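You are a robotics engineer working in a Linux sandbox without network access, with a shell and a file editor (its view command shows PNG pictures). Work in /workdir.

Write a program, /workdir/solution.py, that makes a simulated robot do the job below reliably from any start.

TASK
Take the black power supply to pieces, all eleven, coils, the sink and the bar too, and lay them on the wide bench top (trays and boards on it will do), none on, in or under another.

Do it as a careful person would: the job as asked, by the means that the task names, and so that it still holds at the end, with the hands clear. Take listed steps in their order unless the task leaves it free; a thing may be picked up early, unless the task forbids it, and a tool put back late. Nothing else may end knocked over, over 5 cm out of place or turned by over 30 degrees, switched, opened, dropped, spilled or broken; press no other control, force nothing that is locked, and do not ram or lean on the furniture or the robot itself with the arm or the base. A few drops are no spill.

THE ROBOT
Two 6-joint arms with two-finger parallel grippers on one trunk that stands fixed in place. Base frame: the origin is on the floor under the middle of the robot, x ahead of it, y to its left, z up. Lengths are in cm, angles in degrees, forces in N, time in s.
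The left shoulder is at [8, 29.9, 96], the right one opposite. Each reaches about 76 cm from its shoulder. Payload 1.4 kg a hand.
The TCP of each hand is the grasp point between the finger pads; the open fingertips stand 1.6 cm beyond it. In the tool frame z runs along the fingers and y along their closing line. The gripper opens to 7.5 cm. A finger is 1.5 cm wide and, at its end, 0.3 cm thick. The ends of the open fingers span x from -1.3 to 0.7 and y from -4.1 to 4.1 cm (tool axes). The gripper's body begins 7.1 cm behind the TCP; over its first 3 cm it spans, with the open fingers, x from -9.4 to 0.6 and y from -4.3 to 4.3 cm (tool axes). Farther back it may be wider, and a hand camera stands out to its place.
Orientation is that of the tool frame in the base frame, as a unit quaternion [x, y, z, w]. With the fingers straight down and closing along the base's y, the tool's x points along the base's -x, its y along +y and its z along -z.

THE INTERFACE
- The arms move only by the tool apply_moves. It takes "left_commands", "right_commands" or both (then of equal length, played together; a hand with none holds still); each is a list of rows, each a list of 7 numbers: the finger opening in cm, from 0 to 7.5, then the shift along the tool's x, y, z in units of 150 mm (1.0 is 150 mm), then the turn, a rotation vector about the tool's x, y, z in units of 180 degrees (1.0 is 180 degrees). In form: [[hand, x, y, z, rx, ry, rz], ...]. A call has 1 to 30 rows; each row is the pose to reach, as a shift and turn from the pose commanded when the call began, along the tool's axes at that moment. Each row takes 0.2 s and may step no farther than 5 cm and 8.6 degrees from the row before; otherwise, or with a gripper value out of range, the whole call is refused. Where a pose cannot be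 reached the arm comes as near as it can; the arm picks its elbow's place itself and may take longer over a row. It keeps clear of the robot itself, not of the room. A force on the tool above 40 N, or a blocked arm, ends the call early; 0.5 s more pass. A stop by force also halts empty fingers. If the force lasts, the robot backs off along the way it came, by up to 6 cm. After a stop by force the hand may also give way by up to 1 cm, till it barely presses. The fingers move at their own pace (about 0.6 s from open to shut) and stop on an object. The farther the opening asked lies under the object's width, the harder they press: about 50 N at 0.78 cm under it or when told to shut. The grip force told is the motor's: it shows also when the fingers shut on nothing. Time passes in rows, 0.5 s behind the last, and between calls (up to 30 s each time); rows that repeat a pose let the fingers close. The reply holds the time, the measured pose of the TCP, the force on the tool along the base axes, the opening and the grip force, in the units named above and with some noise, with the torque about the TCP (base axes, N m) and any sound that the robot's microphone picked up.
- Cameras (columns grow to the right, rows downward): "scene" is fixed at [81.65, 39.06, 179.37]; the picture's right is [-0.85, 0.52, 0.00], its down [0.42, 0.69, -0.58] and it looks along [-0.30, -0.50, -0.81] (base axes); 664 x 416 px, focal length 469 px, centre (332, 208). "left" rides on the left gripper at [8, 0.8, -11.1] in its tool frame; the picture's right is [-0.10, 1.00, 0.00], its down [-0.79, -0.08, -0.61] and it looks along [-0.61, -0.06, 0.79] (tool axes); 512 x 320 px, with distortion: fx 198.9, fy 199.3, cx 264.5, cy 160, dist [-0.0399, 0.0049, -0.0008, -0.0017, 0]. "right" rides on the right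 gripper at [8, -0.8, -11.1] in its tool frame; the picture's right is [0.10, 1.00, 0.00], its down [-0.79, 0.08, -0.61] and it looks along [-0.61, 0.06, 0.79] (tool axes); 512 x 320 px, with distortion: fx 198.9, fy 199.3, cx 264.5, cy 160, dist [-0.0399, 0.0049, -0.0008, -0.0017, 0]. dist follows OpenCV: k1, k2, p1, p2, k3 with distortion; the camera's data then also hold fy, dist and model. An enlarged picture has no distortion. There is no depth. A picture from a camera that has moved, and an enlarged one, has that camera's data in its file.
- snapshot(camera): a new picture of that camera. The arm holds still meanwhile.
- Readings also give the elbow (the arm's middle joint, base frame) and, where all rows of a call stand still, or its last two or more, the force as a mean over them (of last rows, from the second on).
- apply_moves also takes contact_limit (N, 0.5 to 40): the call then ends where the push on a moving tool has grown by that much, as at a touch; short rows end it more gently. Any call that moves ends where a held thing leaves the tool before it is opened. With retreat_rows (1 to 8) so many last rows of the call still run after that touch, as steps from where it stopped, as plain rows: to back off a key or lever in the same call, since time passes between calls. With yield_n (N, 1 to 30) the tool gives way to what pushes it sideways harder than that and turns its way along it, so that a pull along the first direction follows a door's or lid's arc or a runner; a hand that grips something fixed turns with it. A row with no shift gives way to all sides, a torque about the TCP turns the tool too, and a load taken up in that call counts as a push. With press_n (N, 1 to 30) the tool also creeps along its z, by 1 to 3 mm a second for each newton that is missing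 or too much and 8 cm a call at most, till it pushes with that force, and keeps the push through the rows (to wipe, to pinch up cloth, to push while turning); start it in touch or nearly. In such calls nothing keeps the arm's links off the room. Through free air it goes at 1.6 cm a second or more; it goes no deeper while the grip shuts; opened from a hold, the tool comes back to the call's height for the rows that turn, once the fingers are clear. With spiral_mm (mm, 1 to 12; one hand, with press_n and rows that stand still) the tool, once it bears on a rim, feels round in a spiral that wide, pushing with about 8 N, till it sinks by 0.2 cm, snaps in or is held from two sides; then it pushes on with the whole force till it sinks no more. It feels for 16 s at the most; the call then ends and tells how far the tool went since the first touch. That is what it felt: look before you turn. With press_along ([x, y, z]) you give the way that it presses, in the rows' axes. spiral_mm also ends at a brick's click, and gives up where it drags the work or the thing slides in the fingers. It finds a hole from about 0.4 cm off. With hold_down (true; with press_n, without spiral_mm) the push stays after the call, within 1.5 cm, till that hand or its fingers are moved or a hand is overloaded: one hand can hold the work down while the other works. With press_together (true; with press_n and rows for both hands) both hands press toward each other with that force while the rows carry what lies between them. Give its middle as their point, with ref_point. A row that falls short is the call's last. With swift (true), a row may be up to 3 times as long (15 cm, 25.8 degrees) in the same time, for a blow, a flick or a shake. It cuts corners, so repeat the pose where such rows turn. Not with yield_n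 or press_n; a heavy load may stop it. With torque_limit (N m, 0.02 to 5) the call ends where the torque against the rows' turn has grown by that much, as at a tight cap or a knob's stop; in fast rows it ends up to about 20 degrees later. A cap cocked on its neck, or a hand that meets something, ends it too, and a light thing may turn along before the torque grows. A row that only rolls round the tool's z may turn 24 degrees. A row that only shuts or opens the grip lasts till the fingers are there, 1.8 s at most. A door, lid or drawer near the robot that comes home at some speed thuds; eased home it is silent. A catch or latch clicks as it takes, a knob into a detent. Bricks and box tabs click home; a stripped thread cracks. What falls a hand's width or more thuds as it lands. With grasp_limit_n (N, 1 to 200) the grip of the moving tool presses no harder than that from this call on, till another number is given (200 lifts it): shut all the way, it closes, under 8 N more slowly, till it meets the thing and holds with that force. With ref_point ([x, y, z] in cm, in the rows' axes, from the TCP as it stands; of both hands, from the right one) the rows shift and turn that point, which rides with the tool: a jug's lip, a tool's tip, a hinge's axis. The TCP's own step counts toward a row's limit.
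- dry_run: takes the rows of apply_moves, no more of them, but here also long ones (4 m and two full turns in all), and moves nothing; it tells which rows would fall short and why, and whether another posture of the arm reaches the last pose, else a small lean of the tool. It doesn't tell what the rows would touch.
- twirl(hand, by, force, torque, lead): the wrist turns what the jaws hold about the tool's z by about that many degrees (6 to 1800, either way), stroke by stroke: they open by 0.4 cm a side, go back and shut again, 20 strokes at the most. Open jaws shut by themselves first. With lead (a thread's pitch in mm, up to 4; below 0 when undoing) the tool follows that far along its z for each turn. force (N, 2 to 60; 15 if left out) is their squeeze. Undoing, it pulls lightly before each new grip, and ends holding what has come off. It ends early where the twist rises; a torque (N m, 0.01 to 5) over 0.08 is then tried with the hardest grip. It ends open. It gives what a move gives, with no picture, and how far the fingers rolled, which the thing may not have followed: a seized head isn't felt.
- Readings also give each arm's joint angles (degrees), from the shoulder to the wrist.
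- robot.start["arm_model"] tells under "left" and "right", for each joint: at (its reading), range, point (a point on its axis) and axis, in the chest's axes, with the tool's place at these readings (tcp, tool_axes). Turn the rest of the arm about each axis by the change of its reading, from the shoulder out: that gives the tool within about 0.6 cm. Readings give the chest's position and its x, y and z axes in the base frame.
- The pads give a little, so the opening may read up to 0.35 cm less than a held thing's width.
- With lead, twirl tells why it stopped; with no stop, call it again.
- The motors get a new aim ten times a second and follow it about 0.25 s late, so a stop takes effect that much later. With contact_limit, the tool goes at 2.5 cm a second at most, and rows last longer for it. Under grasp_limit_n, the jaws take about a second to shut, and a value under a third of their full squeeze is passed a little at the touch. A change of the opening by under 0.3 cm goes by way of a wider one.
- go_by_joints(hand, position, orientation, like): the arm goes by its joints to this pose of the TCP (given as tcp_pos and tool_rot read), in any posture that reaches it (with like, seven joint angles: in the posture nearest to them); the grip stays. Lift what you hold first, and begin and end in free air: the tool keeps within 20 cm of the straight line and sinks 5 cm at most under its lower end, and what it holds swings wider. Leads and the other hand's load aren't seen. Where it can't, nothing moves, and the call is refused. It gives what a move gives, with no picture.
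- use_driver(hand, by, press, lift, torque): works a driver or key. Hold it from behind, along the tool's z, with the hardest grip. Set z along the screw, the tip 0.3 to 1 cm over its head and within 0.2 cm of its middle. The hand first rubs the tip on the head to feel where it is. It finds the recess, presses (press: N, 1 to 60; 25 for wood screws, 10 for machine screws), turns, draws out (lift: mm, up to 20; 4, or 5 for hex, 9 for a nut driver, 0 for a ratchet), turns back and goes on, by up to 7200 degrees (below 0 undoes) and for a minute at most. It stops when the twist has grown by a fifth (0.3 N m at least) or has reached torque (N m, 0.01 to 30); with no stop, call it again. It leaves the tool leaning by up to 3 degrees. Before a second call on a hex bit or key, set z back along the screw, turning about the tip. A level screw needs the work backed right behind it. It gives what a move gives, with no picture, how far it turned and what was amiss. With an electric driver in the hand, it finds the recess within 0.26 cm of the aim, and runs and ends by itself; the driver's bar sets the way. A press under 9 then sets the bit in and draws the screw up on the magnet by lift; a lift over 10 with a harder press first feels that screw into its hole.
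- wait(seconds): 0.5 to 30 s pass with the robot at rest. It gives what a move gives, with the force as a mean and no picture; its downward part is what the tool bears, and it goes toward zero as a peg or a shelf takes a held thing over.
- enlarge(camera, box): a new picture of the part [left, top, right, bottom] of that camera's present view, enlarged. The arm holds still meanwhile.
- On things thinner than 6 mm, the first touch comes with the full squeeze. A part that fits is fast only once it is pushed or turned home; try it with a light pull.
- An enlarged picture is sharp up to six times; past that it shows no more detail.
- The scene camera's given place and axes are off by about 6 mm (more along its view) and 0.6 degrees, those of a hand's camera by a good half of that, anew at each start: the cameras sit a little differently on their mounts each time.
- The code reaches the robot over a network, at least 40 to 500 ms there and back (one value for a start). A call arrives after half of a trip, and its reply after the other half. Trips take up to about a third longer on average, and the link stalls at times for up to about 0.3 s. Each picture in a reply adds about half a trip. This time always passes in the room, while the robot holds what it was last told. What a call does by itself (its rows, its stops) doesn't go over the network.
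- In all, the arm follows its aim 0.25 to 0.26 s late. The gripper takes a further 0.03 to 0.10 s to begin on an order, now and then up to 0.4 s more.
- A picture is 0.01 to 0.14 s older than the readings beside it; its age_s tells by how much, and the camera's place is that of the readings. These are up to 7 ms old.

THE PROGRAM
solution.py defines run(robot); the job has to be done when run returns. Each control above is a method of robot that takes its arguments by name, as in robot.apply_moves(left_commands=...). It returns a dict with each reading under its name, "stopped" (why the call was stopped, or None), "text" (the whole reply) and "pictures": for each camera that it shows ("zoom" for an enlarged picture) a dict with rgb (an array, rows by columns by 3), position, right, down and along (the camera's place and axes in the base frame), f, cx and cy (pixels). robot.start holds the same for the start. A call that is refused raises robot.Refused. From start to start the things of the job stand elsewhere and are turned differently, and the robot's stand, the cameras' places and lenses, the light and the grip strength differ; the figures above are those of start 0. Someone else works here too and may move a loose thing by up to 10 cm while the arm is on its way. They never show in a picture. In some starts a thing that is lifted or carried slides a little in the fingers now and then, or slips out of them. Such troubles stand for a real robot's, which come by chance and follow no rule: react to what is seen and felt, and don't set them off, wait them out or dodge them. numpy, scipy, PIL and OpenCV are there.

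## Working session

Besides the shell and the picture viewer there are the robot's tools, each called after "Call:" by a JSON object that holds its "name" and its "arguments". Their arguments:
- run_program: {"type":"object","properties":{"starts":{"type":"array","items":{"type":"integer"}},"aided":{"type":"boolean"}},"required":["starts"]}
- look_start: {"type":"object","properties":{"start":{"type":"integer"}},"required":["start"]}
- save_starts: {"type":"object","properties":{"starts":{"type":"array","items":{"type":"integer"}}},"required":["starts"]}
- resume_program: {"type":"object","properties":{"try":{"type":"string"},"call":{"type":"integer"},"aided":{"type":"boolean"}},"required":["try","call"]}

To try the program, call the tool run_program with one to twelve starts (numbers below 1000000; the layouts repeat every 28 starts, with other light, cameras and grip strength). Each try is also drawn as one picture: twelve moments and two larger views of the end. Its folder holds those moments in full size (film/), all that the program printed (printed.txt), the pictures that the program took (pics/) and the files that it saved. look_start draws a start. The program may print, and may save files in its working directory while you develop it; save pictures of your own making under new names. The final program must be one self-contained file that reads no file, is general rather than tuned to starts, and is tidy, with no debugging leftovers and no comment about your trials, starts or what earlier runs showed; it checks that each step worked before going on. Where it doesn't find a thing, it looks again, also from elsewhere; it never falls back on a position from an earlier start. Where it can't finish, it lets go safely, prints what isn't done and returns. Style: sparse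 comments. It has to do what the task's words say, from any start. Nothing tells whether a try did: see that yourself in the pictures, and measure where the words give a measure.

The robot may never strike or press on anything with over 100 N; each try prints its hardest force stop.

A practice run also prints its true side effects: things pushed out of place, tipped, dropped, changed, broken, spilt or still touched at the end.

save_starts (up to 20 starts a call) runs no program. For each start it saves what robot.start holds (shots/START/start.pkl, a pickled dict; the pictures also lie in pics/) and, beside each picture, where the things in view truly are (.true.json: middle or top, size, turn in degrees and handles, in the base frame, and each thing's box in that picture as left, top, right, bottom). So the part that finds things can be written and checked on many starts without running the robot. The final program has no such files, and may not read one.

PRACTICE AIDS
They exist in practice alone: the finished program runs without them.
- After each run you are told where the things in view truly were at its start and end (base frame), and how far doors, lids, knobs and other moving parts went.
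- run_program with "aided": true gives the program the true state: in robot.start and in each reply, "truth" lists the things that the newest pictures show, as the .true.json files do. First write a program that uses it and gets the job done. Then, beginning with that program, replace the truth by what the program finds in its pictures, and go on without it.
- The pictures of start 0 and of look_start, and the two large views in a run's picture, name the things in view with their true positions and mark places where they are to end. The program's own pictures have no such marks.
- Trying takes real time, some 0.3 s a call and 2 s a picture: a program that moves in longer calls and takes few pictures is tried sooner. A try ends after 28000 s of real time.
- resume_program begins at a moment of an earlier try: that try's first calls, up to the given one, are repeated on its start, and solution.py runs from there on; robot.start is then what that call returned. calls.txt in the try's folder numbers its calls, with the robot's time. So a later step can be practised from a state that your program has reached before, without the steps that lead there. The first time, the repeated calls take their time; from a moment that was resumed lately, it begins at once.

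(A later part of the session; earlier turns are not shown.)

```bash
cd /workdir && cat src/c_bench.py src/c_search.py
```

```text
class Bench:
    """A map of the bench top: where it is bare, and what has been laid on it."""
    X0, Y0, STEP = 10.0, -80.0, 0.5

    def __init__(self):
        x, y = np.meshgrid(self.X0 + self.STEP * np.arange(170), self.Y0 + self.STEP * np.arange(320))
        self.cells = np.dstack([x, y, np.full_like(x, BENCH_Z)])
        self.bare = np.zeros(x.shape, bool)
        self.seen = np.zeros(x.shape, bool)
        self.top = np.zeros(x.shape, bool)
        self.edge = None
        self.laid = {}

    def index(self, points):
        return np.round((points[..., :2] - [self.X0, self.Y0]) / self.STEP).astype(np.int32)

    def at(self, grid, points):
        i = np.clip(self.index(points), 0, np.array(grid.shape[::-1]) - 1)
        return grid[i[..., 1], i[..., 0]]

    def cover(self, points):
        mask = np.zeros(self.bare.shape, np.uint8)
        return cv2.fillConvexPoly(mask, cv2.convexHull(self.index(points)), 1) > 0

    def distance(self, mask):
        return cv2.distanceTransform((~mask).astype(np.uint8), cv2.DIST_L2, 5) * self.STEP

    def add_view(self, cam, known):
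        """Takes in a whole picture of a hand camera, but for its fingers and the known things, the supply first."""
        rgb = cv2.GaussianBlur(cam.pic["rgb"].astype(np.float32), (0, 0), 1.2)
        flat, shown = cam.flatten(rgb, BENCH_Z, self.X0, self.Y0, *self.bare.shape[::-1], self.STEP)
        u = cam.project(self.cells)
        shown &= (u[..., 1] < 118) | (np.abs(u[..., 0] - 266) > 75 + 1.1 * (u[..., 1] - 118))
        shown &= norm(self.cells - cam.c) < 1.65 * (cam.c[2] - BENCH_Z)
        for points in known:
            shown &= self.distance(self.cover(np.vstack([points, cam.hit(cam.project(points), BENCH_Z)]))) > 1.5
        light = flat.mean(2)
        usual = np.median(flat[shown & (light >= np.percentile(light[shown], 85))], 0)
        share = flat / usual
        bare = shown & (share.mean(2) > 0.68) & (np.ptp(share, axis=2) < 0.16 * share.mean(2))
        bare = (np.where(shown, bare, self.bare) & (self.cells[..., 0] > (self.edge or 0) - 1)).astype(np.uint8)
        count, labels = cv2.connectedComponents(cv2.morphologyEx(bare, cv2.MORPH_OPEN, np.ones((5, 5))))
        beside = (self.distance(self.cover(known[0])) < 10) & (self.cells[..., 0] > known[0][:, 0].mean() - 3)
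        bench = np.bincount(labels[self.bare | beside], minlength=count) > 60
        bench[0] = False
        self.bare[shown] = bench[labels[shown]]
        self.seen |= shown
        if not self.bare.any():
            raise Trouble("no bare bench is in sight")
        self.top = self.cover(self.cells[self.bare])
        rows = np.nonzero(self.bare.any(1))[0]
        first = self.bare[rows].argmax(1)
        shows = self.seen[rows, first - 1] & self.seen[rows, first - 3] & (first < self.top[rows].argmax(1) + 3)
        if self.edge is None and shows.sum() > 25:
            self.edge = np.median(self.cells[0, first[shows], 0])

    def clutter(self, supply):
        """Cells that are not known to be bare bench, or that lie beside a laid piece."""
        other = ~self.bare & (self.distance(self.cover(supply)) > 5)
        for box in self.laid.values():
            other |= self.distance(self.cover(box)) < 1.2
        return other

    def room(self, known):
        """How far each cell lies from other things, and from the rim that is left empty."""
        inner = cv2.erode(self.top.astype(np.uint8), np.ones((27, 9))) > 0
        bare = self.bare | (self.distance(self.cover(known[0])) <= 2)
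        taken = ~(bare & inner) | (self.cells[..., 0] > self.edge + 32)
        for points in known:
            taken |= self.cover(points)
        return self.distance(taken)

    def heights(self, known):
        height = np.where(self.top & ~self.bare | (self.cells[..., 0] > self.edge + 32), BENCH_Z + 10, 0)
        for points in known:
            height = np.where(self.distance(self.cover(points)) <= 1.5, 0, height)
        for points in known:
            height = np.maximum(height, self.cover(points) * (points[:, 2].max() + 1))
        return cv2.dilate(height.astype(np.float32), np.ones((5, 5)))


# Colours against the bench's, as logarithms: lightness, red over green, yellow over blue.
BLACK, GREY, BROWN = (-1.35, 0, -0.07), (-0.7, 0, -0.02), (-0.8, 0.08, 0.1)
BEIGE, YELLOW, RUST = (-0.4, 0.05, 0.18), (-0.5, 0.08, 0.72), (-1.0, 0.4, 0.85)
MUSTARD, BRASS = (-0.7, 0.12, 0.45), [(-0.6, 0.26, 1.0), (-1.5, 0.3, 0.9), (-0.2, 0.12, 0.6)]
SHADE = [(-0.25, 0.01, 0.04), (-0.6, 0.03, 0.09)]
TONE_STEP, TONE_BINS = np.array([0.2, 0.03, 0.05]), (16, 32, 32)


def likeness(tone, colours):
    total = 0
    for colour in colours:
        spread = np.array([0.33, 0.035, 0.05]) + np.abs(colour) * [0, 0.2, 0.1]
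        total += np.exp(-0.5 * (((tone - colour) / spread) ** 2).sum(-1)) * (TONE_STEP / spread).prod() / 15.7
    return total / len(colours)


class Body:
    """A piece as coloured boxes, given at its seat in the supply, with points on its faces and edges."""

    def __init__(self, boxes, *colours):
        self.seat = corners(bounds(boxes)).mean(0)
        self.parts = [corners(b) - self.seat for b in boxes]
        self.hull = corners(bounds(boxes)) - self.seat
        self.colours = colours + colours[-1:] * (len(boxes) - len(colours))
        self.size = box_axes(self.hull)[1]
        spacing = np.sqrt(self.size @ np.roll(self.size, 1) / 60)
        skin, rims, axes = [], [], np.eye(3)
        for part, box in enumerate(self.parts):
            size, middle = box_axes(box)[1], box.mean(0)
            n = np.maximum(np.round(size / spacing), 1).astype(int)
            cells = lattice(*[(-half, half, m) for half, m in zip(size * (n - 1) / n / 2, n)])
            for k, s in itertools.product(range(3), (-1, 1)):
                i, j = (k + 1) % 3, (k + 2) % 3
                for p in middle + np.unique(cells * (1 - axes[k]), axis=0) + s * axes[k] * size / 2:
                    if box_distance(p + 0.03 * s * axes[k], self.parts) > 0:
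                        skin.append((p, s * axes[k] * (size / n)[[i, j]].prod(), part))
                for t, a in itertools.product((-1, 1), np.unique(cells[:, k])):
                    p = middle + a * axes[k] + (s * axes[i] + t * axes[j]) * size / 2
                    rims.append((p, axes[k] * size / n, s * axes[i], t * axes[j]))
        self.skin, self.normals, self.part = map(np.array, zip(*skin))
        self.rim, self.along, *self.sides = np.swapaxes(rims, 0, 1)
        self.inner = np.vstack([box.mean(0) + np.maximum(box_axes(box)[1] / 2 - 0.45, 0) * lattice(*[(-1, 1, 4)] * 3)
                                for box in self.parts[:3]])

    def parts_in(self, box):
        return [part @ box_axes(box)[0] + box.mean(0) for part in self.parts]


BODIES = {name: Body([(x - 0.58, x + 0.58, y - 0.58, y + 0.58, 8.5, 10)], BRASS) for name, (x, y) in SCREWS.items()}
BODIES.update({
    "hood": Body([(-7.5, 7.5, -7, 7, 8.3, 8.4), (-7.5, -7.4, -7, 7, 0.3, 8.3), (7.4, 7.5, -7, 7, 0.3, 8.3),
                  (-1.6, 1.6, -0.12, 0.12, 8.4, 10.6)], [BLACK]),
    "fan": Body(PIECES["fan"], [BLACK]),
    "bar": Body(PIECES["bar"], [BROWN]),
    "sink": Body(PIECES["sink"], [GREY, GREY, BLACK]),
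    "coils": Body(PIECES["coils"][:1], [BEIGE, YELLOW, YELLOW, RUST]),
    "second coil": Body(PIECES["coils"][1:], [BEIGE, YELLOW, YELLOW, RUST]),
    "core": Body(PIECES["core"], [BROWN]),
    "board": Body(PIECES["board"] + [(x - 0.8, x + 0.8, y - 0.8, y + 0.8, 1, 4.4) for x, y in CAPS],
                  [MUSTARD], [BLACK, YELLOW], [YELLOW], [BLACK]),
})
PAIR = Body(PIECES["coils"], BODIES["coils"].colours[0])
PAIR.part[:] = 0


def halves(pair):
    half = (pair[2] - pair[0]) / 2
    return [pair - np.outer([0, 0, 1, 1] * 2, half), pair + np.outer([1, 1, 0, 0] * 2, half)]


def log_colours(cam):
    return np.log(cv2.resize(cam.pic["rgb"].astype(np.float32), None, fx=0.5, fy=0.5, interpolation=cv2.INTER_AREA) + 12)


def cast(cam, boxes):
    """For the picture at half its size: the rays, their depth, and which box each meets (-1: the bench)."""
    rays = cam.ray(np.dstack(np.indices(np.array(cam.pic["rgb"].shape[:2]) // 2)[::-1]) * 2 + 0.5)
    depth = (BENCH_Z - cam.c[2]) / np.minimum(rays[..., 2], -0.01)
    shown = np.full(depth.shape, -1)
    for i, box in enumerate(boxes):
        axes, size = box_axes(box)
        d, c = rays @ axes.T + 1e-9, axes @ (box.mean(0) - cam.c)
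        near, far = (c / d - np.abs(size / 2 / d)).max(2), (c / d + np.abs(size / 2 / d)).min(2)
        hit = (0 < near) & (near < far) & (near < depth)
        depth[hit], shown[hit] = near[hit], i
    return rays, depth, shown


def change(cam, boxes, past):
    """How each pixel on the boxes differs from earlier pictures (inf: not known), in all and shadows aside; its box."""
    rays, depth, shown = cast(cam, boxes)
    points, now = cam.c + rays * depth[..., None], log_colours(cam)
    light = now.mean(2)
    noise = 0.01 + 0.25 * (cv2.blur(light ** 2, (5, 5)) - cv2.blur(light, (5, 5)) ** 2)
    least = np.full((2, *depth.shape), np.inf)
    alike = [(old, then) for old, then in past if unit(old.c - then[0].mean(0)) @ unit(cam.c - then[0].mean(0)) > 0.93]
    for old, then in alike[:-3][:1] + alike[-3:]:
        u = (old.project(points) / 2 - 0.25).astype(np.float32)
        farthest = cv2.remap(cv2.dilate(cast(old, then)[1], np.ones((3, 3))), u, None, cv2.INTER_NEAREST)
        known = (shown >= 0) & ((points - old.c) @ old.R[2] < farthest + 0.3)
        if known.sum() > 500:
            image = log_colours(old)
            now_as_then = now + np.median((cv2.remap(image, u, None, cv2.INTER_LINEAR) - now)[known], 0)
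            for shift in lattice((-1.5, 1.5, 7), (-1.5, 1.5, 7)).astype(np.float32):
                d = cv2.remap(image, u + shift, None, cv2.INTER_LINEAR) - now_as_then
                darker, hue = d.mean(2), d[..., 0] - d[..., 2]
                shade = darker.clip(0, 0.8)
                miss = [cv2.blur(v ** 2 + 2 * (np.abs(hue) - k).clip(0) ** 2, (5, 5))
                        for v, k in ((darker, 0), (darker - shade, 0.2 * shade))]
                least = np.where(known, np.minimum(least, miss / noise), least)
    return *np.sqrt(np.abs(least)), shown


class View:
    """A picture weighed pixel by pixel: does it look more like the body than like the known thing it should show?"""

    def __init__(self, cam, body, fixed, loose, seat, past, bench):
        self.cam = cam
        rgb, (rays, self.depth, shown) = log_colours(cam), cast(cam, fixed + loose)
        bare, clutter, fingers = -1, -2, -3
        shown[(shown == bare) & bench.at(bench.clutter(fixed[0]), cam.c + rays * self.depth[..., None])] = clutter
        across, down = np.moveaxis(rays @ cam.R[:2].T, 2, 0)
        shown[(down > -0.05) & (np.abs(np.abs(across) - 0.28 - 0.5 * down) < 0.08 + 0.5 * down)] = fingers
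        self.depth[shown == fingers] = 0

        # What looks as it did earlier is not the body, unless it is the body in its seat.
        differs, unlike, box = change(cam, fixed + seat, past)
        self.differs = differs  # DEV
        in_seat, same = box >= len(fixed), np.clip(2 * (1.1 - differs), 0, 1)
        other = (np.interp(differs, (1.1, 2.1), (0, 0.3)) + np.interp(unlike, (1.1, 5), (0, 0.5))) * np.isfinite(differs)
        self.edges = edge_maps(cam.pic, 1)
        self.edges *= cv2.resize(cv2.erode(same * ~in_seat, np.ones((3, 3))), None, fx=2, fy=2) < 0.5

        white = np.percentile(rgb[shown == bare if np.sum(shown == bare) > 300 else shown > fingers], 65, 0)
        tone = (rgb - white) @ [[1 / 3, 1, 0.5], [1 / 3, -1, 0.5], [1 / 3, 0, -1]]
        bins = np.ravel_multi_index((tone / TONE_STEP + [12, 10, 7]).astype(int).T, TONE_BINS, mode="clip").T
        usual, trust = 0.8 * likeness(tone, SHADE) * (shown == bare), np.where(in_seat | (other > 0.25), 0.02, 1)
        for label in np.unique(shown):
            counts = np.bincount(bins[shown == label], trust[shown == label], np.prod(TONE_BINS)).reshape(TONE_BINS)
            near = cv2.dilate((shown == label).astype(np.uint8), np.ones((5, 5)))
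            usual = np.maximum(usual, near * gaussian_filter(counts / counts.sum(), 1.0).ravel()[bins])
        odds = [np.log((likeness(tone, colours) + 1e-4) / (usual + 1e-4)) for colours in body.colours]
        odds = np.clip(np.array(odds) + 0.7, -1.2, np.where(shown == clutter, 0, 2))
        self.odds = odds + np.where(in_seat, same * (1.5 - odds), same * (-1.2 - odds) + other * (2 - odds))

    def lookup(self, points):
        """Rows, columns, whether the points show, and the points in the camera's axes."""
        v = (points - self.cam.c) @ self.cam.R.T
        u = self.cam.f * v[..., :2] / np.maximum(v[..., 2:], 0.5) + self.cam.centre + 0.5
        inside = self.cam.inside(u, 1)
        column, row = np.moveaxis((u * inside[..., None]).astype(np.int32), -1, 0)
        return row, column, inside & (v[..., 2] < self.depth[row // 2, column // 2] + 0.5), v

    def score(self, body, R, t, edges=True):
        eye = mv(tr(R), self.cam.c - t)
        row, column, shows, _ = self.lookup(body.skin @ tr(R) + t[:, None])
        facing = np.maximum(eye @ body.normals.T - (body.skin * body.normals).sum(1), 0) / norm(eye)[:, None]
        total = (np.where(shows, self.odds[body.part, row // 2, column // 2], -0.3) * facing).sum(1)
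        total /= norm(body.normals).sum() / 4
        if edges:
            row, column, shows, v = self.lookup(body.rim @ tr(R) + t[:, None])
            d = body.along @ tr(self.cam.R @ R)
            d = d[..., :2] - v[..., :2] * d[..., 2:] / v[..., 2:]
            direction = np.round(np.arctan2(d[..., 1], d[..., 0]) / np.pi * 8 + 4).astype(int) % 8
            shows &= np.not_equal(*[eye @ side.T > (body.rim * side).sum(1) for side in body.sides])
            total += ((self.edges[direction, row, column] - 0.15) * shows * norm(d)).sum(1) / norm(body.along).sum() * 3
        return total


class Field:
    """Distances to the bench and the solids on it, about a centre."""

    def __init__(self, solids, centre, span):
        n = int(4 * span) + 1
        self.grid = lattice((-span, span, n), (-span, span, n), (0, 20, 41)) + [*centre[:2], BENCH_Z]
        self.gaps = box_distance(self.grid, solids).reshape(n, n, 41).swapaxes(0, 1)

    def at(self, points):
        gaps = map_coordinates(self.gaps, np.moveaxis(points - self.grid[0], -1, 0) * 2, order=1, mode="nearest")
        return np.minimum(gaps, points[..., 2] - BENCH_Z)

    def sunk(self, inner):
        """The share of a body's inner points that lie in something solid."""
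        return np.clip(1 - self.at(inner) / 0.3, 0, 1).mean(-1)


def search(body, views, solids, centre, reach, play, twins=False):
    """The body's likeliest resting pose near the centre: its score and its box. With twins, it leaves room for another."""
    rng, field = np.random.default_rng(0), Field(solids, centre, reach + np.ceil(body.size.max() / 2))

    def score(R, t, edges=True):
        # t holds the place, then a small shift for the error of each view.
        seen = [view.score(body, R, t[:, 0] + t[:, k], edges) - 0.4 * norm(t[:, k] / play) ** 2 for k, view in enumerate(views, 1)]
        gap = field.at(np.vstack([body.skin, *body.parts]) @ tr(R) + t[:, :1]).min(1)
        sunk = field.sunk(body.inner @ tr(R) + t[:, :1])
        tilt = np.arccos(np.minimum(np.abs(R[:, 2]).max(1), 1))
        unlikely = np.maximum(0.25 * (gap - 0.3), -gap - 0.3).clip(0) + 2 * sunk + 0.4 * np.minimum(tilt, 0.25)
        return np.mean(seen, 0) - unlikely

    def together(R, t, scores):
        inner = body.inner @ tr(R[:, 0]) + t[:, 0, :1] - t[:, 1, :1]
        overlap = np.clip((body.size / 2 - np.abs(inner @ R[:, 1])).min(2) + 0.2, 0, 0.5).mean(1)
        return scores.max(1) + np.maximum(scores.min(1) - 8 * overlap, 0.2)

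    def climb(R, t, merit, count, rounds, stride):
        best = merit(R, t)
        order = np.argsort(-best)[:count]
        R, t, best = R[order], t[order], best[order]
        spread = np.c_[[0.3 + body.size.max() / 8] + [0.5 * play * (stride < 0.5)] * len(views)]
        for _ in range(rounds):
            scale = stride * rng.random(R.shape[:-2] + (1,))
            S = from_rv((rng.normal(0, 30, R.shape[:-1]) * scale).reshape(-1, 3)).reshape(R.shape) @ R
            s = t + rng.normal(0, 1, t.shape) * scale[..., None] * spread
            new = merit(S, s)
            better = new > best
            R[better], t[better], best[better] = S[better], s[better], new[better]
        return R, t

    grid, support = field.grid, field.at(field.grid)
    places = grid[(support > 0.2) & (support < body.size.max() / 2 + 0.5) & (norm((grid - centre)[:, :2]) < reach)]
    votes = 0
    for view in views:
        row, column, shows, _ = view.lookup(places)
        blur = int(np.median(body.size) * view.cam.f / norm(view.cam.c - centre) / 3) + 1
        votes += np.where(shows, cv2.blur(view.odds.max(0), (blur, blur))[row // 2, column // 2], -0.3)
    chance = np.exp(votes / (0.25 + body.size.max() / 8))
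    t = np.zeros((2400, len(views) + 1, 3))
    t[:, 0] = rng.choice(places, len(t), p=chance / chance.sum())
    R = Rotation.random(len(t), rng).as_matrix()
    R[::2] = rz(rng.uniform(0, 360, len(t) // 2)) @ rng.choice(Rotation.create_group("O").as_matrix(), len(t) // 2)
    R[::4] = rz(rng.uniform(0, 360, len(t) // 4))
    for stage in ((2400, 2, 1), (600, 8, 0.7)):
        R, t = climb(R, t, lambda R, t: score(R, t, False), *stage)
    if twins:
        pairs = rng.integers(len(R), size=(40000, 2))
        pairs = pairs[np.argsort(-together(R[pairs], t[pairs], score(R, t)[pairs]))[:150]]
        R, t = R[pairs], t[pairs]
    for stage in ((200, 24, 0.45), (60, 60, 0.25), (16, 100, 0.1)):
        R, t = climb(R, t, (lambda R, t: together(R, t, np.c_[score(R[:, 0], t[:, 0]), score(R[:, 1], t[:, 1])]))
                     if twins else score, *stage)
    R, t = (R[0], t[0]) if twins else (R, t)
    best = score(R, t)
    return best.max(), body.hull @ R[best.argmax()].T + t[best.argmax(), 0]


def search_coils(views, solids, centre, reach, play):
    """One of two stray coils, which may still lie side by side."""
    score, box = search(BODIES["coils"], views, solids, centre, reach, play, True)
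    together, pair = search(PAIR, views, solids, centre, reach, play)
    print('pair %.2f %.2f' % (score, together))  # DEV
    return (together, halves(pair)[0]) if together > 0.85 * score else (score, box)


def search_hood(cams, centre):
    """Finds the hood by its labels, however it is tilted: a score and its box."""
    rng, top, found = np.random.default_rng(0), HOOD_TOP * UP, []
    for cam, tilt in itertools.product(cams, lattice((-28, 28, 3), (-28, 28, 3), (0, 0, 1))):
        image, T = brightness(cam.pic), from_rv(tilt)
        start = cam.into(T, np.r_[centre[:2], BENCH_Z + 3 * tilt.any()] + top - T @ top)
        best = match_hood(start, image, 14, range(0, 360, 10), 0.4)
        for _ in range(120):
            T = from_rv(rng.normal(0, (5, 5, 2)))
            new = match_hood(best[1].into(T, top - T @ top + rng.normal(0, 0.8) * UP), image, 1.5, [0], 0.2)
            best = max(best, new, key=lambda match: match[0])
        seen, fits, _ = fit_hood(best[1], image, np.diag([4, 4, 4, 10, 10, 10]) ** 2)
        found.append((fits.mean(), (corners(HOOD) - seen.c) @ seen.R.T @ cam.R + cam.c))
    return max(found, key=lambda f: f[0])
```

```bash
cd /workdir && sed -n 1,470p src/d_job.py
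```

```text
STEPS = ["far screw", "near screw", "hood", "fan", "bar", "sink", "coils", "second coil", "core", "board"]
# The finger pads' place in the supply's frame, the hand's turn against it, its leans, its opening, the piece's width.
GRIPS = {
    "fan": ((-3.1, -5.5, 6.3), 0, (15, 20), 4.2, 2.4),
    "bar": ((4.3, -3.6, 6.3), 90, (20, 24), 5.2, 3.8),
    "sink": ((4.2, 2.0, 4.8), 90, (20, 24, 28, 32, 36), 2.5, 1.15),
    "coils": ((4.3, -3.5, 3.8), 90, (20, 24), 6.0, 4.7),
    "core": ((4.3, -3.6, 3.8), 90, (20, 24), 5.2, 3.7),
    "board": ((0, 2.0, 3.1), 90, (22, 26, 30), 4.8, 3.3),
}
# Ways up that clear the tabs of the chassis.
WAYS_OUT = {"coils": [(0, 0.2, 4.3), (0, 0.7, 5.3)], "board": [(0, -1, 4.5)]}
# Where the right hand holds the supply down, from which ways, and how hard.
ON_BOARD = ((5.8, 2, 1.0), (177, 170, 163), 15)
ON_FLOOR = ((4.3, -3.55, 0.2), (154, 160), 22)
HOLDER_ROOM = (0, 22, -16, 9, 0, 1)
TAB = (0, 0, 10.0)
WALL = (2.5, -6.9, 7.7)
CARRY_Z = BENCH_Z + 10.8
SCREW_HOLDS = 850
FOUND = 0.45
# Swing and tilt of the three views that a place is searched from.
SIDES = ((-65, 33), (50, 28), (10, 10))


def carried_points(p, R, load, width):
    """Points of the load and of the lower part of the hand, from the TCP."""
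    axes, size = box_axes(load)
    body = load[0] + lattice(*[(0, s, 2 if abs(a[2]) > 0.7 else 7) for a, s in zip(axes, size)]) @ axes
    tool = np.vstack([hand_points(w, 1.5) for w in (width / 2, width + 1.6)]) @ R.T
    return body - p, np.unique(tool[tool[:, 2] < 11], axis=0)


def grips_on(hull, parts):
    """Grips across a thing's faces, some askew: the TCP, the tool's axes, the width, the opening and a merit."""
    grips = []
    for box, k in itertools.product([hull] + parts * (len(parts) > 1), range(3)):
        axes, (width, *size) = (np.roll(v, -k, 0) for v in box_axes(box))
        if width > 6.9:
            continue
        half = np.array(size) / 2
        steps = np.maximum(half[:, None] - [0.1, 0.8, 1.5, 9], 0)
        places = np.array(list(itertools.product(*[np.unique([-s, s]) for s in steps])))
        pads, inset = box.mean(0) + places @ axes[1:], (half - np.abs(places)).min(1)
        solid = box_distance(pads + np.array([[-0.5], [0.5]])[..., None] * width * axes[0], parts).max(0) < 0.2
        for side, skew in lattice((-1, 1, 2), (-40, 40, 5)):
            Rs = np.c_[np.cross(side * axes[0], axes[1]), side * axes[0], axes[1]] @ rot(1, range(0, 360, 15)) @ rot(0, skew)
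            fine = solid & (inset > min(width / 2 * np.tan(np.radians(abs(skew))), max(half.min() - 0.5, 0.5)))
            for R in Rs[(Rs[:, 2, 2] < -0.1) & (Rs[:, 2, 0] > -0.5)]:
                opening = 1.4 + min(width + abs(skew) / 15, np.abs(axes @ R[:, 1]) @ [width, *size] + abs(skew) / 60)
                merits = (-2.5 * np.exp(-inset / 0.6) - norm((pads - hull.mean(0))[:, :2]) - abs(skew) / 10
                          - 2.5 * (1 + R[2, 2]) - 2 * abs(R[2, 1]))
                grips += [(pad - R @ PAD, R, width, min(opening, 7.5), m) for pad, m in zip(pads[fine], merits[fine])]
    return [np.array(v) for v in zip(*grips)]


class Job:
    def __init__(self, robot):
        self.belief = Filter()
        self.left, self.right = (Arm(robot, name, self.belief) for name in ("left", "right"))
        self.left.other, self.right.other = self.right, self.left
        self.bench = Bench()
        self.turned = dict.fromkeys(SCREWS, 0)
        self.work_pose = self.gap = self.holding = None
        self.loose, self.spotted, self.missing, self.failures = set(), set(), {}, dict.fromkeys(STEPS, 0)
        self.astray, self.past, self.tried = {}, [], []

    @property
    def todo(self):
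        return [name for name in STEPS if name not in self.bench.laid and name not in self.missing]

    @property
    def seated(self):
        names = [name for name in self.todo if name not in self.astray]
        return [name for name in names if name != "second coil" or "coils" in names]

    @property
    def closed(self):
        return "hood" in self.todo

    def world(self, points):
        R, t = self.belief.supply
        return np.asarray(points, float) @ R.T + t

    def grip_pose(self, point, turn, lean, roll=0, part=PAD):
        R = hand(self.belief.x[44] + turn, lean, roll)
        return self.world(point) - R @ part, R

    def known(self):
        return [self.world(corners(HOOD if self.closed else SHELL)), *self.bench.laid.values()]

    def local(self, points):
        R, t = self.belief.supply
        return (points - t) @ R

    def from_supply(self, cam):
        R, t = self.belief.supply
        return cam.into(R.T, -t @ R)

    def in_supply(self, point, within=1):
        return box_distance(point, self.known()[:1]) < within

    def seat(self, name):
        return self.world(BODIES[name].hull + BODIES[name].seat)

    def fixed(self):
        parts = [part for name in self.seated for part in BODIES[name].parts_in(self.seat(name))]
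        return [self.world(corners(box)) for box in CHASSIS + SMALL_CAPS * ("board" in self.seated)] + parts

    def solids(self):
        return self.fixed() + list(self.bench.laid.values())

    # Looking

    def measure_hand(self, arm):
        for x, y in ((38, 40), (42, 33), (34, 46), (42, 48), (32, 36)):
            arm.travel([x, y * arm.sign, 93], hand(0, 4), 7.5)
            tip = measure_tips(arm, arm.enlarge([160, 80, 384, 220]))
            if tip is not None:
                arm.tip_seen = tip
                return
        raise Trouble("the fingertips cannot be made out")

    def sight(self, arm, reach=4, turn=8):
        """Finds the supply in a new picture and corrects the filter; False where it isn't seen."""
        belief = self.belief
        pic = arm.photo(self.world(corners(SHELL)), 6 + 5 * reach).pic
        cam, image = belief.predict(arm, pic)[0], brightness(pic)
        turns = np.arange(-turn, turn + 1, 4 if turn < 20 else 6)
        spread = np.diag([1.5, 1.5, 1.5, 4, 4, 4]) ** 2
        if self.closed:
            score, matched = match_hood(cam, image, reach, turns, 0.15 if reach < 8 else 0.3)
            model, tries = HOOD_EDGES, [fit_hood(c, image, spread) for c in (matched, cam)]
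        else:
            shape = open_supply([name for name in PIECES if name in self.seated])
            score, matched = match_shape(cam, shape, reach, turns, 0.4 if reach < 8 else 0.7)
            model = shape.edges(matched.c)
            tries = [fit_edges(c, image, model, spread, (10, 6, 3, 2, 2)) for c in (matched, cam)]
        seen, fits, info = max(tries, key=lambda fit: fit[1].sum())
        noise = np.linalg.inv(info + 1e-3 * np.eye(6))
        share = fits.sum() / max(seen.inside(seen.project(model[0])).sum(), 150)
        note('sight', arm.name[0], 'score %.2f share %.2f surprise %.1f' % (score, share, belief.surprise(arm, seen, noise)), seen.c - belief.predict(arm, pic)[0].c); keep(arm, pic, 'sight', seen=(seen.R, seen.c), todo=list(self.todo))  # DEV
        if share < 0.3 or score < 0.28 and share < 0.6:
            return False
        if belief.surprise(arm, seen, noise) > 25:
            belief.loosen_supply(8, 30)
            if belief.surprise(arm, seen, noise) > 60:
                return False
        belief.update(arm, seen, noise)
        if not self.closed and not self.astray:
            self.past.append((seen, [corners(box) for box in shape.boxes + shape.screens]))
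        return True

    def view(self, cam, name, others):
        past = [(self.from_supply(old), [self.world(box) for box in then]) for old, then in self.past]
        loose, body = list(self.bench.laid.values()) + others, BODIES[name]
        return View(cam, body, self.fixed(), loose, body.parts_in(self.seat(name)), past, self.bench)

    def find_supply(self, arm):
        guess = self.belief.x[42:].copy()
        for x, y in ((0, 0), (0, 15), (0, -15), (10, 0), (-10, 0)):
            self.belief.x[42:44] = guess[:2] + [x, y]
            self.belief.loosen_supply(10, 40)
            arm.travel(*arm.viewpoint(self.world(6 * UP), 38), 7.5)
            if self.sight(arm, 24 if self.closed else 15, 180 if self.closed else 48):
                return
        self.belief.x[42:] = guess
        raise Trouble("the supply is not to be seen")

    def look(self, arm, swing=0):
        for _ in range(2):
            arm.travel(*arm.viewpoint(self.world(5 * UP), 27, swing), 7.5)
            if self.sight(arm):
                return
            self.find_supply(arm)
        raise Trouble("the supply cannot be made out")

    def memorize(self, sides):
        """Pictures of the supply, to tell later where a piece has fallen in it."""
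        for side in sides:
            self.left.travel(*self.left.viewpoint(self.world(3 * UP), 36, *side), 7.5)
            self.sight(self.left)

    def survey(self, arm, y, x=None, swing=0):
        x = self.bench.edge + 15 if x is None else max(x, 32)
        arm.travel(*arm.viewpoint(np.array([x, y, BENCH_Z]), 43, swing), 7.5)
        pic = arm.enlarge([0, 0, 512, 320])
        self.bench.add_view(Camera(pic, *arm.camera_pose(pic)), self.known())
        keep(arm, pic, 'survey', known=self.known(), bare=self.bench.bare.copy())  # DEV

    def prepare(self):
        for arm in (self.right, self.left):
            self.measure_hand(arm)
        self.belief.x[42:] = 46, 10, -90
        self.find_supply(self.left)
        for swing in (-40, 0, 40):
            self.look(self.left, swing)
        x, y = self.belief.x[42:44]
        for back, swing in ((4, 0), (10, 50), (18, -50), (26, 50)):
            if self.bench.edge is None:
                self.survey(self.left, y + 18, x - back, swing)
        if self.bench.edge is None:
            raise Trouble("the bench's edge is not to be seen")
        x = max(self.bench.edge + 10.3, 42)
        y = max(30 - np.sqrt(max(50.3 ** 2 - (x - 6) ** 2, 200)), 2)
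        self.survey(self.left, y - 5, x)
        clutter = self.bench.distance(self.bench.seen & ~self.bench.bare & (self.bench.cells[..., 0] > x - 6))
        spots = np.array([(x, y + k) for k in (0, 3, -3, 6, 9, 12)])
        room = self.bench.at(clutter, spots)
        spot = spots[np.argmax(room >= min(8, room.max()))]
        self.work_pose = np.r_[spot, max(self.left.bearing(spot) - 80, -100)]
        cells = self.bench.cells[self.bench.bare & (self.bench.cells[..., 0] > self.bench.edge + 3.5)]
        area = np.sum((cells[:, 1] > spot[1] + 10) & (norm(cells[:, :2] - [6, 30]) < 56)) * Bench.STEP ** 2
        self.gap = np.interp(area, (450, 750), (1.8, 2.8))
        note('area', area, self.gap)  # DEV
        note('edge', self.bench.edge, 'work', self.work_pose, room)  # DEV

    # Handling

    def park(self, arm):
        arm.travel([28, 38 * arm.sign, 100], hand(0, 5))

    def hover(self, arm, grip, opening):
        """Brings the hand over a grip on the supply, and looks once more from there."""
        p, R = self.grip_pose(*grip)
        p = p + (FREE_AIR - lowest(p, R)) * UP
        arm.travel(p, arm.leaned(p, R), opening)
        before = self.grip_pose(*grip)[0]
        if not self.sight(arm, 3) or norm(self.grip_pose(*grip)[0] - before) > 2:
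            raise Trouble("the supply has moved")
        return self.grip_pose(*grip)

    def descend(self, arm, p, R, up=UP):
        arm.move([(p + 3 * up, R)], step=2)
        arm.settle(p + 3 * up, R)
        arm.approach(p, R, step=1, hold=1, contact_limit=15)
        if norm(arm.pose()[0] - p) > 1.1 or arm.settle(p, R) > 0.8:
            note('short by', self.belief.supply[0].T @ (arm.pose()[0] - p), to_rv(arm.pose()[1] @ R.T), arm.get('ft_force'), arm.get('joint angles'), arm.other.get('joint angles')); keep(arm, arm.enlarge([0, 0, 512, 320]), 'short')  # DEV
            raise Trouble("something is in the hand's way")

    def close_on(self, arm, width, slack=0.45):
        arm.grip(0)
        if abs(arm.width - width) > slack:
            raise Trouble("the grip missed")

    def check_hold(self, arm, width, stop):
        if arm.width < max(width - 0.5, 0.1) or "left the tool" in (stop or ""):
            raise Trouble("it slipped")

    def let_go(self, arm):
        arm.grip(arm.width + 1.6)
        arm.load = None
        arm.rise()

    def choose_grip(self, arms, tip, turns, leans, ways):
        """The most upright grip that can be taken along every way (a turn and a shift)."""
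        best = (-np.inf,)
        for rank, arm in enumerate(arms):
            for turn in turns:
                for lean in leans:
                    p, R = self.grip_pose(tip, turn, lean)
                    margin = arm.margin(np.array([p + by for _, by in ways]), np.array([rz(a) @ R for a, _ in ways]))
                    merit = min(margin.min(), 12) - lean / 20 - 4 * rank
                    if margin.min() > 0 and merit > best[0]:
                        best = merit, arm, (tip, turn, lean)
        if len(best) == 1:
            raise Trouble("the supply is out of reach")
        return best[1:]

    def arrange(self):
        """Slides the supply to where both arms can work on it."""
        for _ in range(4):
            self.look(self.left)
            miss = self.work_pose - self.belief.x[42:]
            miss[2] = wrap(miss[2])
            if norm(miss[:2]) < 2.2 and abs(miss[2]) < 7:
                return
            tip = TAB if self.closed else WALL
            lever = self.world(tip) - self.world(np.zeros(3))
            ways = [(t * miss[2], np.r_[t * miss[:2], 0] + rz(t * miss[2]) @ lever - lever)
                    for t in np.linspace(0, 1, 6)]
            above = [(a, by + 3.5 * UP) for a, by in (ways[0], ways[-1])]
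            arm, grip = self.choose_grip([self.left, self.right], tip, range(0, 360, 90 if self.closed else 180),
                                         range(0 if self.closed else 20, 61, 10), ways + above)
            note('slide', arm.name, grip, miss)  # DEV
            if arm is self.right:
                self.park(self.left)
                self.look(arm)
            width = 3.15 if grip[1] % 180 else 0.25
            p, R = self.hover(arm, grip, width + 2)
            self.descend(arm, p, R)
            self.close_on(arm, width)
            relief = (8 if self.closed else 2) * UP
            way = [braced(p + by, rz(a) @ R, arm.sign, relief) for a, by in ways]
            arm.move([(*way[0], 0.6), *way[1:], (p + ways[-1][1], rz(miss[2]) @ R, 0.6)], step=1.2, turn=5, hold=2)
            there, turned = arm.pose()
            angle = to_rv(turned @ R.T)[2]
            self.belief.x[42:] += np.r_[(there - p + lever - rz(angle) @ lever)[:2], angle]
            self.belief.loosen_supply(2, 6)
            self.let_go(arm)
            if arm is self.right:
                self.park(arm)
        raise Trouble("the supply will not slide")

    def hold_down(self, where):
        self.park(self.left)
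        arm, (tip, turns, force) = self.right, where
        self.look(arm, 25)
        turn = max(turns, key=lambda a: min(arm.margin(*self.grip_pose(tip, a, 55, 90, TIP)), 8))
        p, R = self.grip_pose(tip, turn, 55, 90, TIP)
        back = rz(self.belief.x[44] + turn) @ [-5, 0, 3]
        arm.travel(p + back + (FREE_AIR - lowest(p + back, R)) * UP, R, 0)
        arm.move([(p + back, R)], step=2)
        self.holding = "near"
        if not self.sight(arm, 3) or norm(self.grip_pose(tip, turn, 55, 90, TIP)[0] - p) > 2:
            raise Trouble("the supply has moved")
        p, R = self.grip_pose(tip, turn, 55, 90, TIP)
        arm.move([(p + 1.4 * UP, R)], step=1.5)
        arm.settle(p + 1.4 * UP, R, 0.15, 3)
        arm.shift(-1.7 * UP, step=0.5, hold=1)
        touch = arm.pose()[0]
        for most_give in (6.2, 5):
            way = [braced(touch - 0.5 * UP, R, arm.sign, -push * UP, most_give) for push in (7, force)]
            stop = arm.move(way, step=0.7, hold=2)
            if not stop:
                break
        note('held', self.belief.supply[0].T @ (touch - p), self.belief.supply[0].T @ (arm.pose()[0] - p), arm.get('ft_force'))  # DEV
        if stop or norm(arm.pose()[0] - p) > 1.3:
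            raise Trouble("the supply is not held down")
        self.holding = where

    def release(self):
        if self.holding:
            arm, self.holding = self.right, None
            p, R = arm.pose()
            back = -6 * R[:, 2] * [1, 1, 0] + 3 * UP
            arm.move([(p + 1.2 * UP, R, 1.0), (p + back, R)], step=1.5)
            self.park(arm)

    def rank_spots(self, arm, p, R, load, width, known, gap, near=False):
        """Turns and places that would set the load (its corners, gripped at p, R) on bare bench, the best first."""
        room, heights = self.bench.room(known), self.bench.heights(self.known())
        body, tool = carried_points(p, R, load, width)
        spots = self.bench.cells[::2, ::2][room[::2, ::2] > 1]
        spots = spots[norm(spots[:, :2] - [6, 30 * arm.sign]) < 68]
        if self.holding or "board" in self.todo[1:]:
            spots = spots[(spots[:, 1] - self.work_pose[1]) * arm.sign > (6 if arm is self.left else 30)]
        options = []
        for turn, tilt in lattice((-150, 150, 31), (0, 12, 2 if gap < 2.3 else 1)):
            T = rz(turn) @ from_rv(-tilt * R[:, 1])
            outline = body @ T.T
            gaps = self.bench.at(room, spots[:, None] + outline).min(1)
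            at, gaps = spots[gaps > 1.2] - outline[:, 2].min() * UP, gaps[gaps > 1.2]
            points = at[:, None] + tool @ T.T
            clear = (points[..., 2] > np.maximum(self.bench.at(heights, points), BENCH_Z)).all(1)
            at, gaps = at[clear], gaps[clear]
            if len(at):
                margins = arm.margin(at + 2 * UP, np.tile(T @ R, (len(at), 1, 1)))
                aside = norm((at[:, None] + outline)[..., :2] - [self.bench.edge, self.work_pose[1]])
                packing = -aside.max(1) if near else np.minimum(aside.min(1), 50)
                twist = np.abs(turn - arm.bearing(at) + arm.bearing(p))
                merit = (3 * np.minimum(gaps, gap) + 0.25 * packing + 0.05 * np.minimum(margins, 12)
                         - twist / 120 - tilt / 50)
                options += [(m, T, spot) for m, spot in zip(merit[margins > 2], at[margins > 2])]
        return [o[1:] for o in sorted(options, key=lambda o: -o[0])]

    def kept_free(self):
        """A place for the board, the last and the largest piece from inside."""
        if "board" in self.todo[1:]:
            tip, turn, leans, _, width = GRIPS["board"]
            (p, R), load = self.grip_pose(tip, turn, leans[0]), self.seat("board")
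            for T, spot in self.rank_spots(self.left, p, R, load, width, self.known(), 2.4, True)[:1]:
                return [spot + (load - p) @ T.T]
        return []

    def carry_way(self, arm, points, spot, S):
        """Poses from where the hand is to above the spot, as low as the things on the way allow."""
        (start, now), heights = arm.pose(), self.bench.heights(self.known())
        rest, t = to_rv(S @ now.T)[2], np.linspace(0, 1, 25)
        ps, Rs = start + t[:, None] * (spot - start) * [1, 1, 0], rz((t - 1) * rest) @ S
        at = ps[:, None] + points @ tr(Rs)
        floor = np.maximum(self.bench.at(heights, at) + 1.5, BENCH_Z + 3)
        room = np.minimum.accumulate((at[..., 2] - floor).min(1)[::-1])[::-1]
        ps[:, 2] -= np.maximum(np.r_[0, 0, 0, room[:-3]], 0)
        return [(q, arm.leaned(q, T)) for q, T in zip(ps[3::3], Rs[3::3])]

    def choose_spot(self, arm, p, R, load):
        gap = 4 if arm.load == "hood" else self.gap
        pair = arm.load == "coils" and not self.astray
        kept = self.kept_free() if arm is self.left and arm.load != "board" else []
        turns = levelling(load), levelling(load, -R[:, 2])
        for turn, spared in [*itertools.product(turns, (kept, [])), (np.eye(3), [])]:
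            S, box = turn @ R, p + (load - p) @ turn.T
            points = np.vstack(carried_points(p, S, box, arm.width)) @ S
            spots = self.rank_spots(arm, p, S, box, arm.width, self.known() + spared, gap, arm.load == "board")
            for T, spot in spots[:600:6]:
                way = self.carry_way(arm, points, spot, T @ S)
                if min(arm.margin(*pose) for pose in way) > 0 and (
                        not pair or self.plan_parting(upright(spot + (box - p) @ T.T), 0.4)):
                    return way, spot, T @ S
        raise Trouble("there is no room on the bench")

    def lift(self, arm, p, R, load, way, step=0.9):
        """Takes the load along these shifts and on up, above the supply's walls."""
        width, top = arm.width, p + way[-1] * [1, 1, 0] + (CARRY_Z - load[:, 2].min()) * UP
        way = [(p + by, R) for by in way if arm.aim()[0][2] < p[2] + by[2] < top[2]]
        self.check_hold(arm, width, arm.move(way + [(top, arm.leaned(top, R))], step=step))

    def lay(self, arm, p, R, load):
        """Carries what was gripped at p, R to a free spot and sets it down."""
        name, width = arm.load, arm.width
        for attempt in range(3):
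            height = arm.aim()[0][2]
            way, spot, S = self.choose_spot(arm, p, R, load)
            note('lay', name, spot, 'turn', to_rv(S @ R.T))  # DEV
            sag = np.clip(arm.lag(), 0, 3) * UP
            way = [(q + sag, T) for q, T in way + [(spot + 2.5 * UP, S)]]
            self.check_hold(arm, width, arm.move(way, step=2.5))
            self.check_hold(arm, width, arm.approach(spot - 0.3 * UP, S, step=0.6, hold=1))
            there, S = arm.pose()
            box = there + (load - p) @ R @ S.T
            note('down', there - spot, arm.get('ft_force'), arm.width)  # DEV
            if there[2] - spot[2] < 2.2 + attempt:
                self.astray.pop(name, None)
                self.bench.laid[name] = upright(box)
                self.let_go(arm)
                return
            self.bench.laid[f"in the way of the {name} {attempt}"] = box
            top = there + (height - there[2]) * UP
            arm.move([(there + 3 * UP, S), (top, arm.leaned(top, S))], step=1.5)
        raise Trouble("it cannot be set down")

    def register(self, arm, name, box, others, reach):
        """How well the piece shows about this box from where the hand is, and the shift that fits best."""
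        view = self.view(arm.photo(box, 35), name, others)
        shifts = lattice((-reach, reach, 21), (-reach, reach, 21), (0, 0, 1))
        scores = view.score(BODIES[name], np.tile(box_axes(box)[0].T, (len(shifts), 1, 1)), box.mean(0) + shifts)
        best = np.argmax(scores - 0.1 * norm(shifts))
        note('register', name, '%.2f' % scores[best], shifts[best]); keep(arm, view.cam.pic, 'register', boxes=BODIES[name].parts_in(box + shifts[best]))  # DEV
        return scores[best], shifts[best]

    def confirm(self, arm, name):
        """Checks that the piece lies where it was put; if not, it counts as astray."""
        box = self.bench.laid[name]
        arm.travel(*arm.viewpoint(box.mean(0), 22 + BODIES[name].size.max()), 7.5)
        del self.bench.laid[name]
        self.astray[name] = box.mean(0)
        score, shift = self.register(arm, name, box, [], 1.5)
        if score > FOUND:
            self.bench.laid[name] = box + shift / 2
            del self.astray[name]

    # The steps

    def plan_strokes(self, axis):
        """The lean and the yaws that turn a screw farthest at one stroke."""
        plans = []
        for lean in (15, 25, 35):
            yaws = self.left.bearing(axis) + np.arange(-120, 121, 5)
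            R = hand(yaws, lean)
            fine = self.left.margin(axis + 0.5 * UP - R[..., 2], R) > 7
            runs = np.cumsum(~fine)
            yaws = yaws[fine & (runs == runs[24])]
            if len(yaws) > 10:
                plans.append((np.ptp(yaws) - lean, lean, yaws[0], yaws[-1]))
        if not plans:
            raise Trouble("the screw is out of reach")
        return max(plans)[1:]
```

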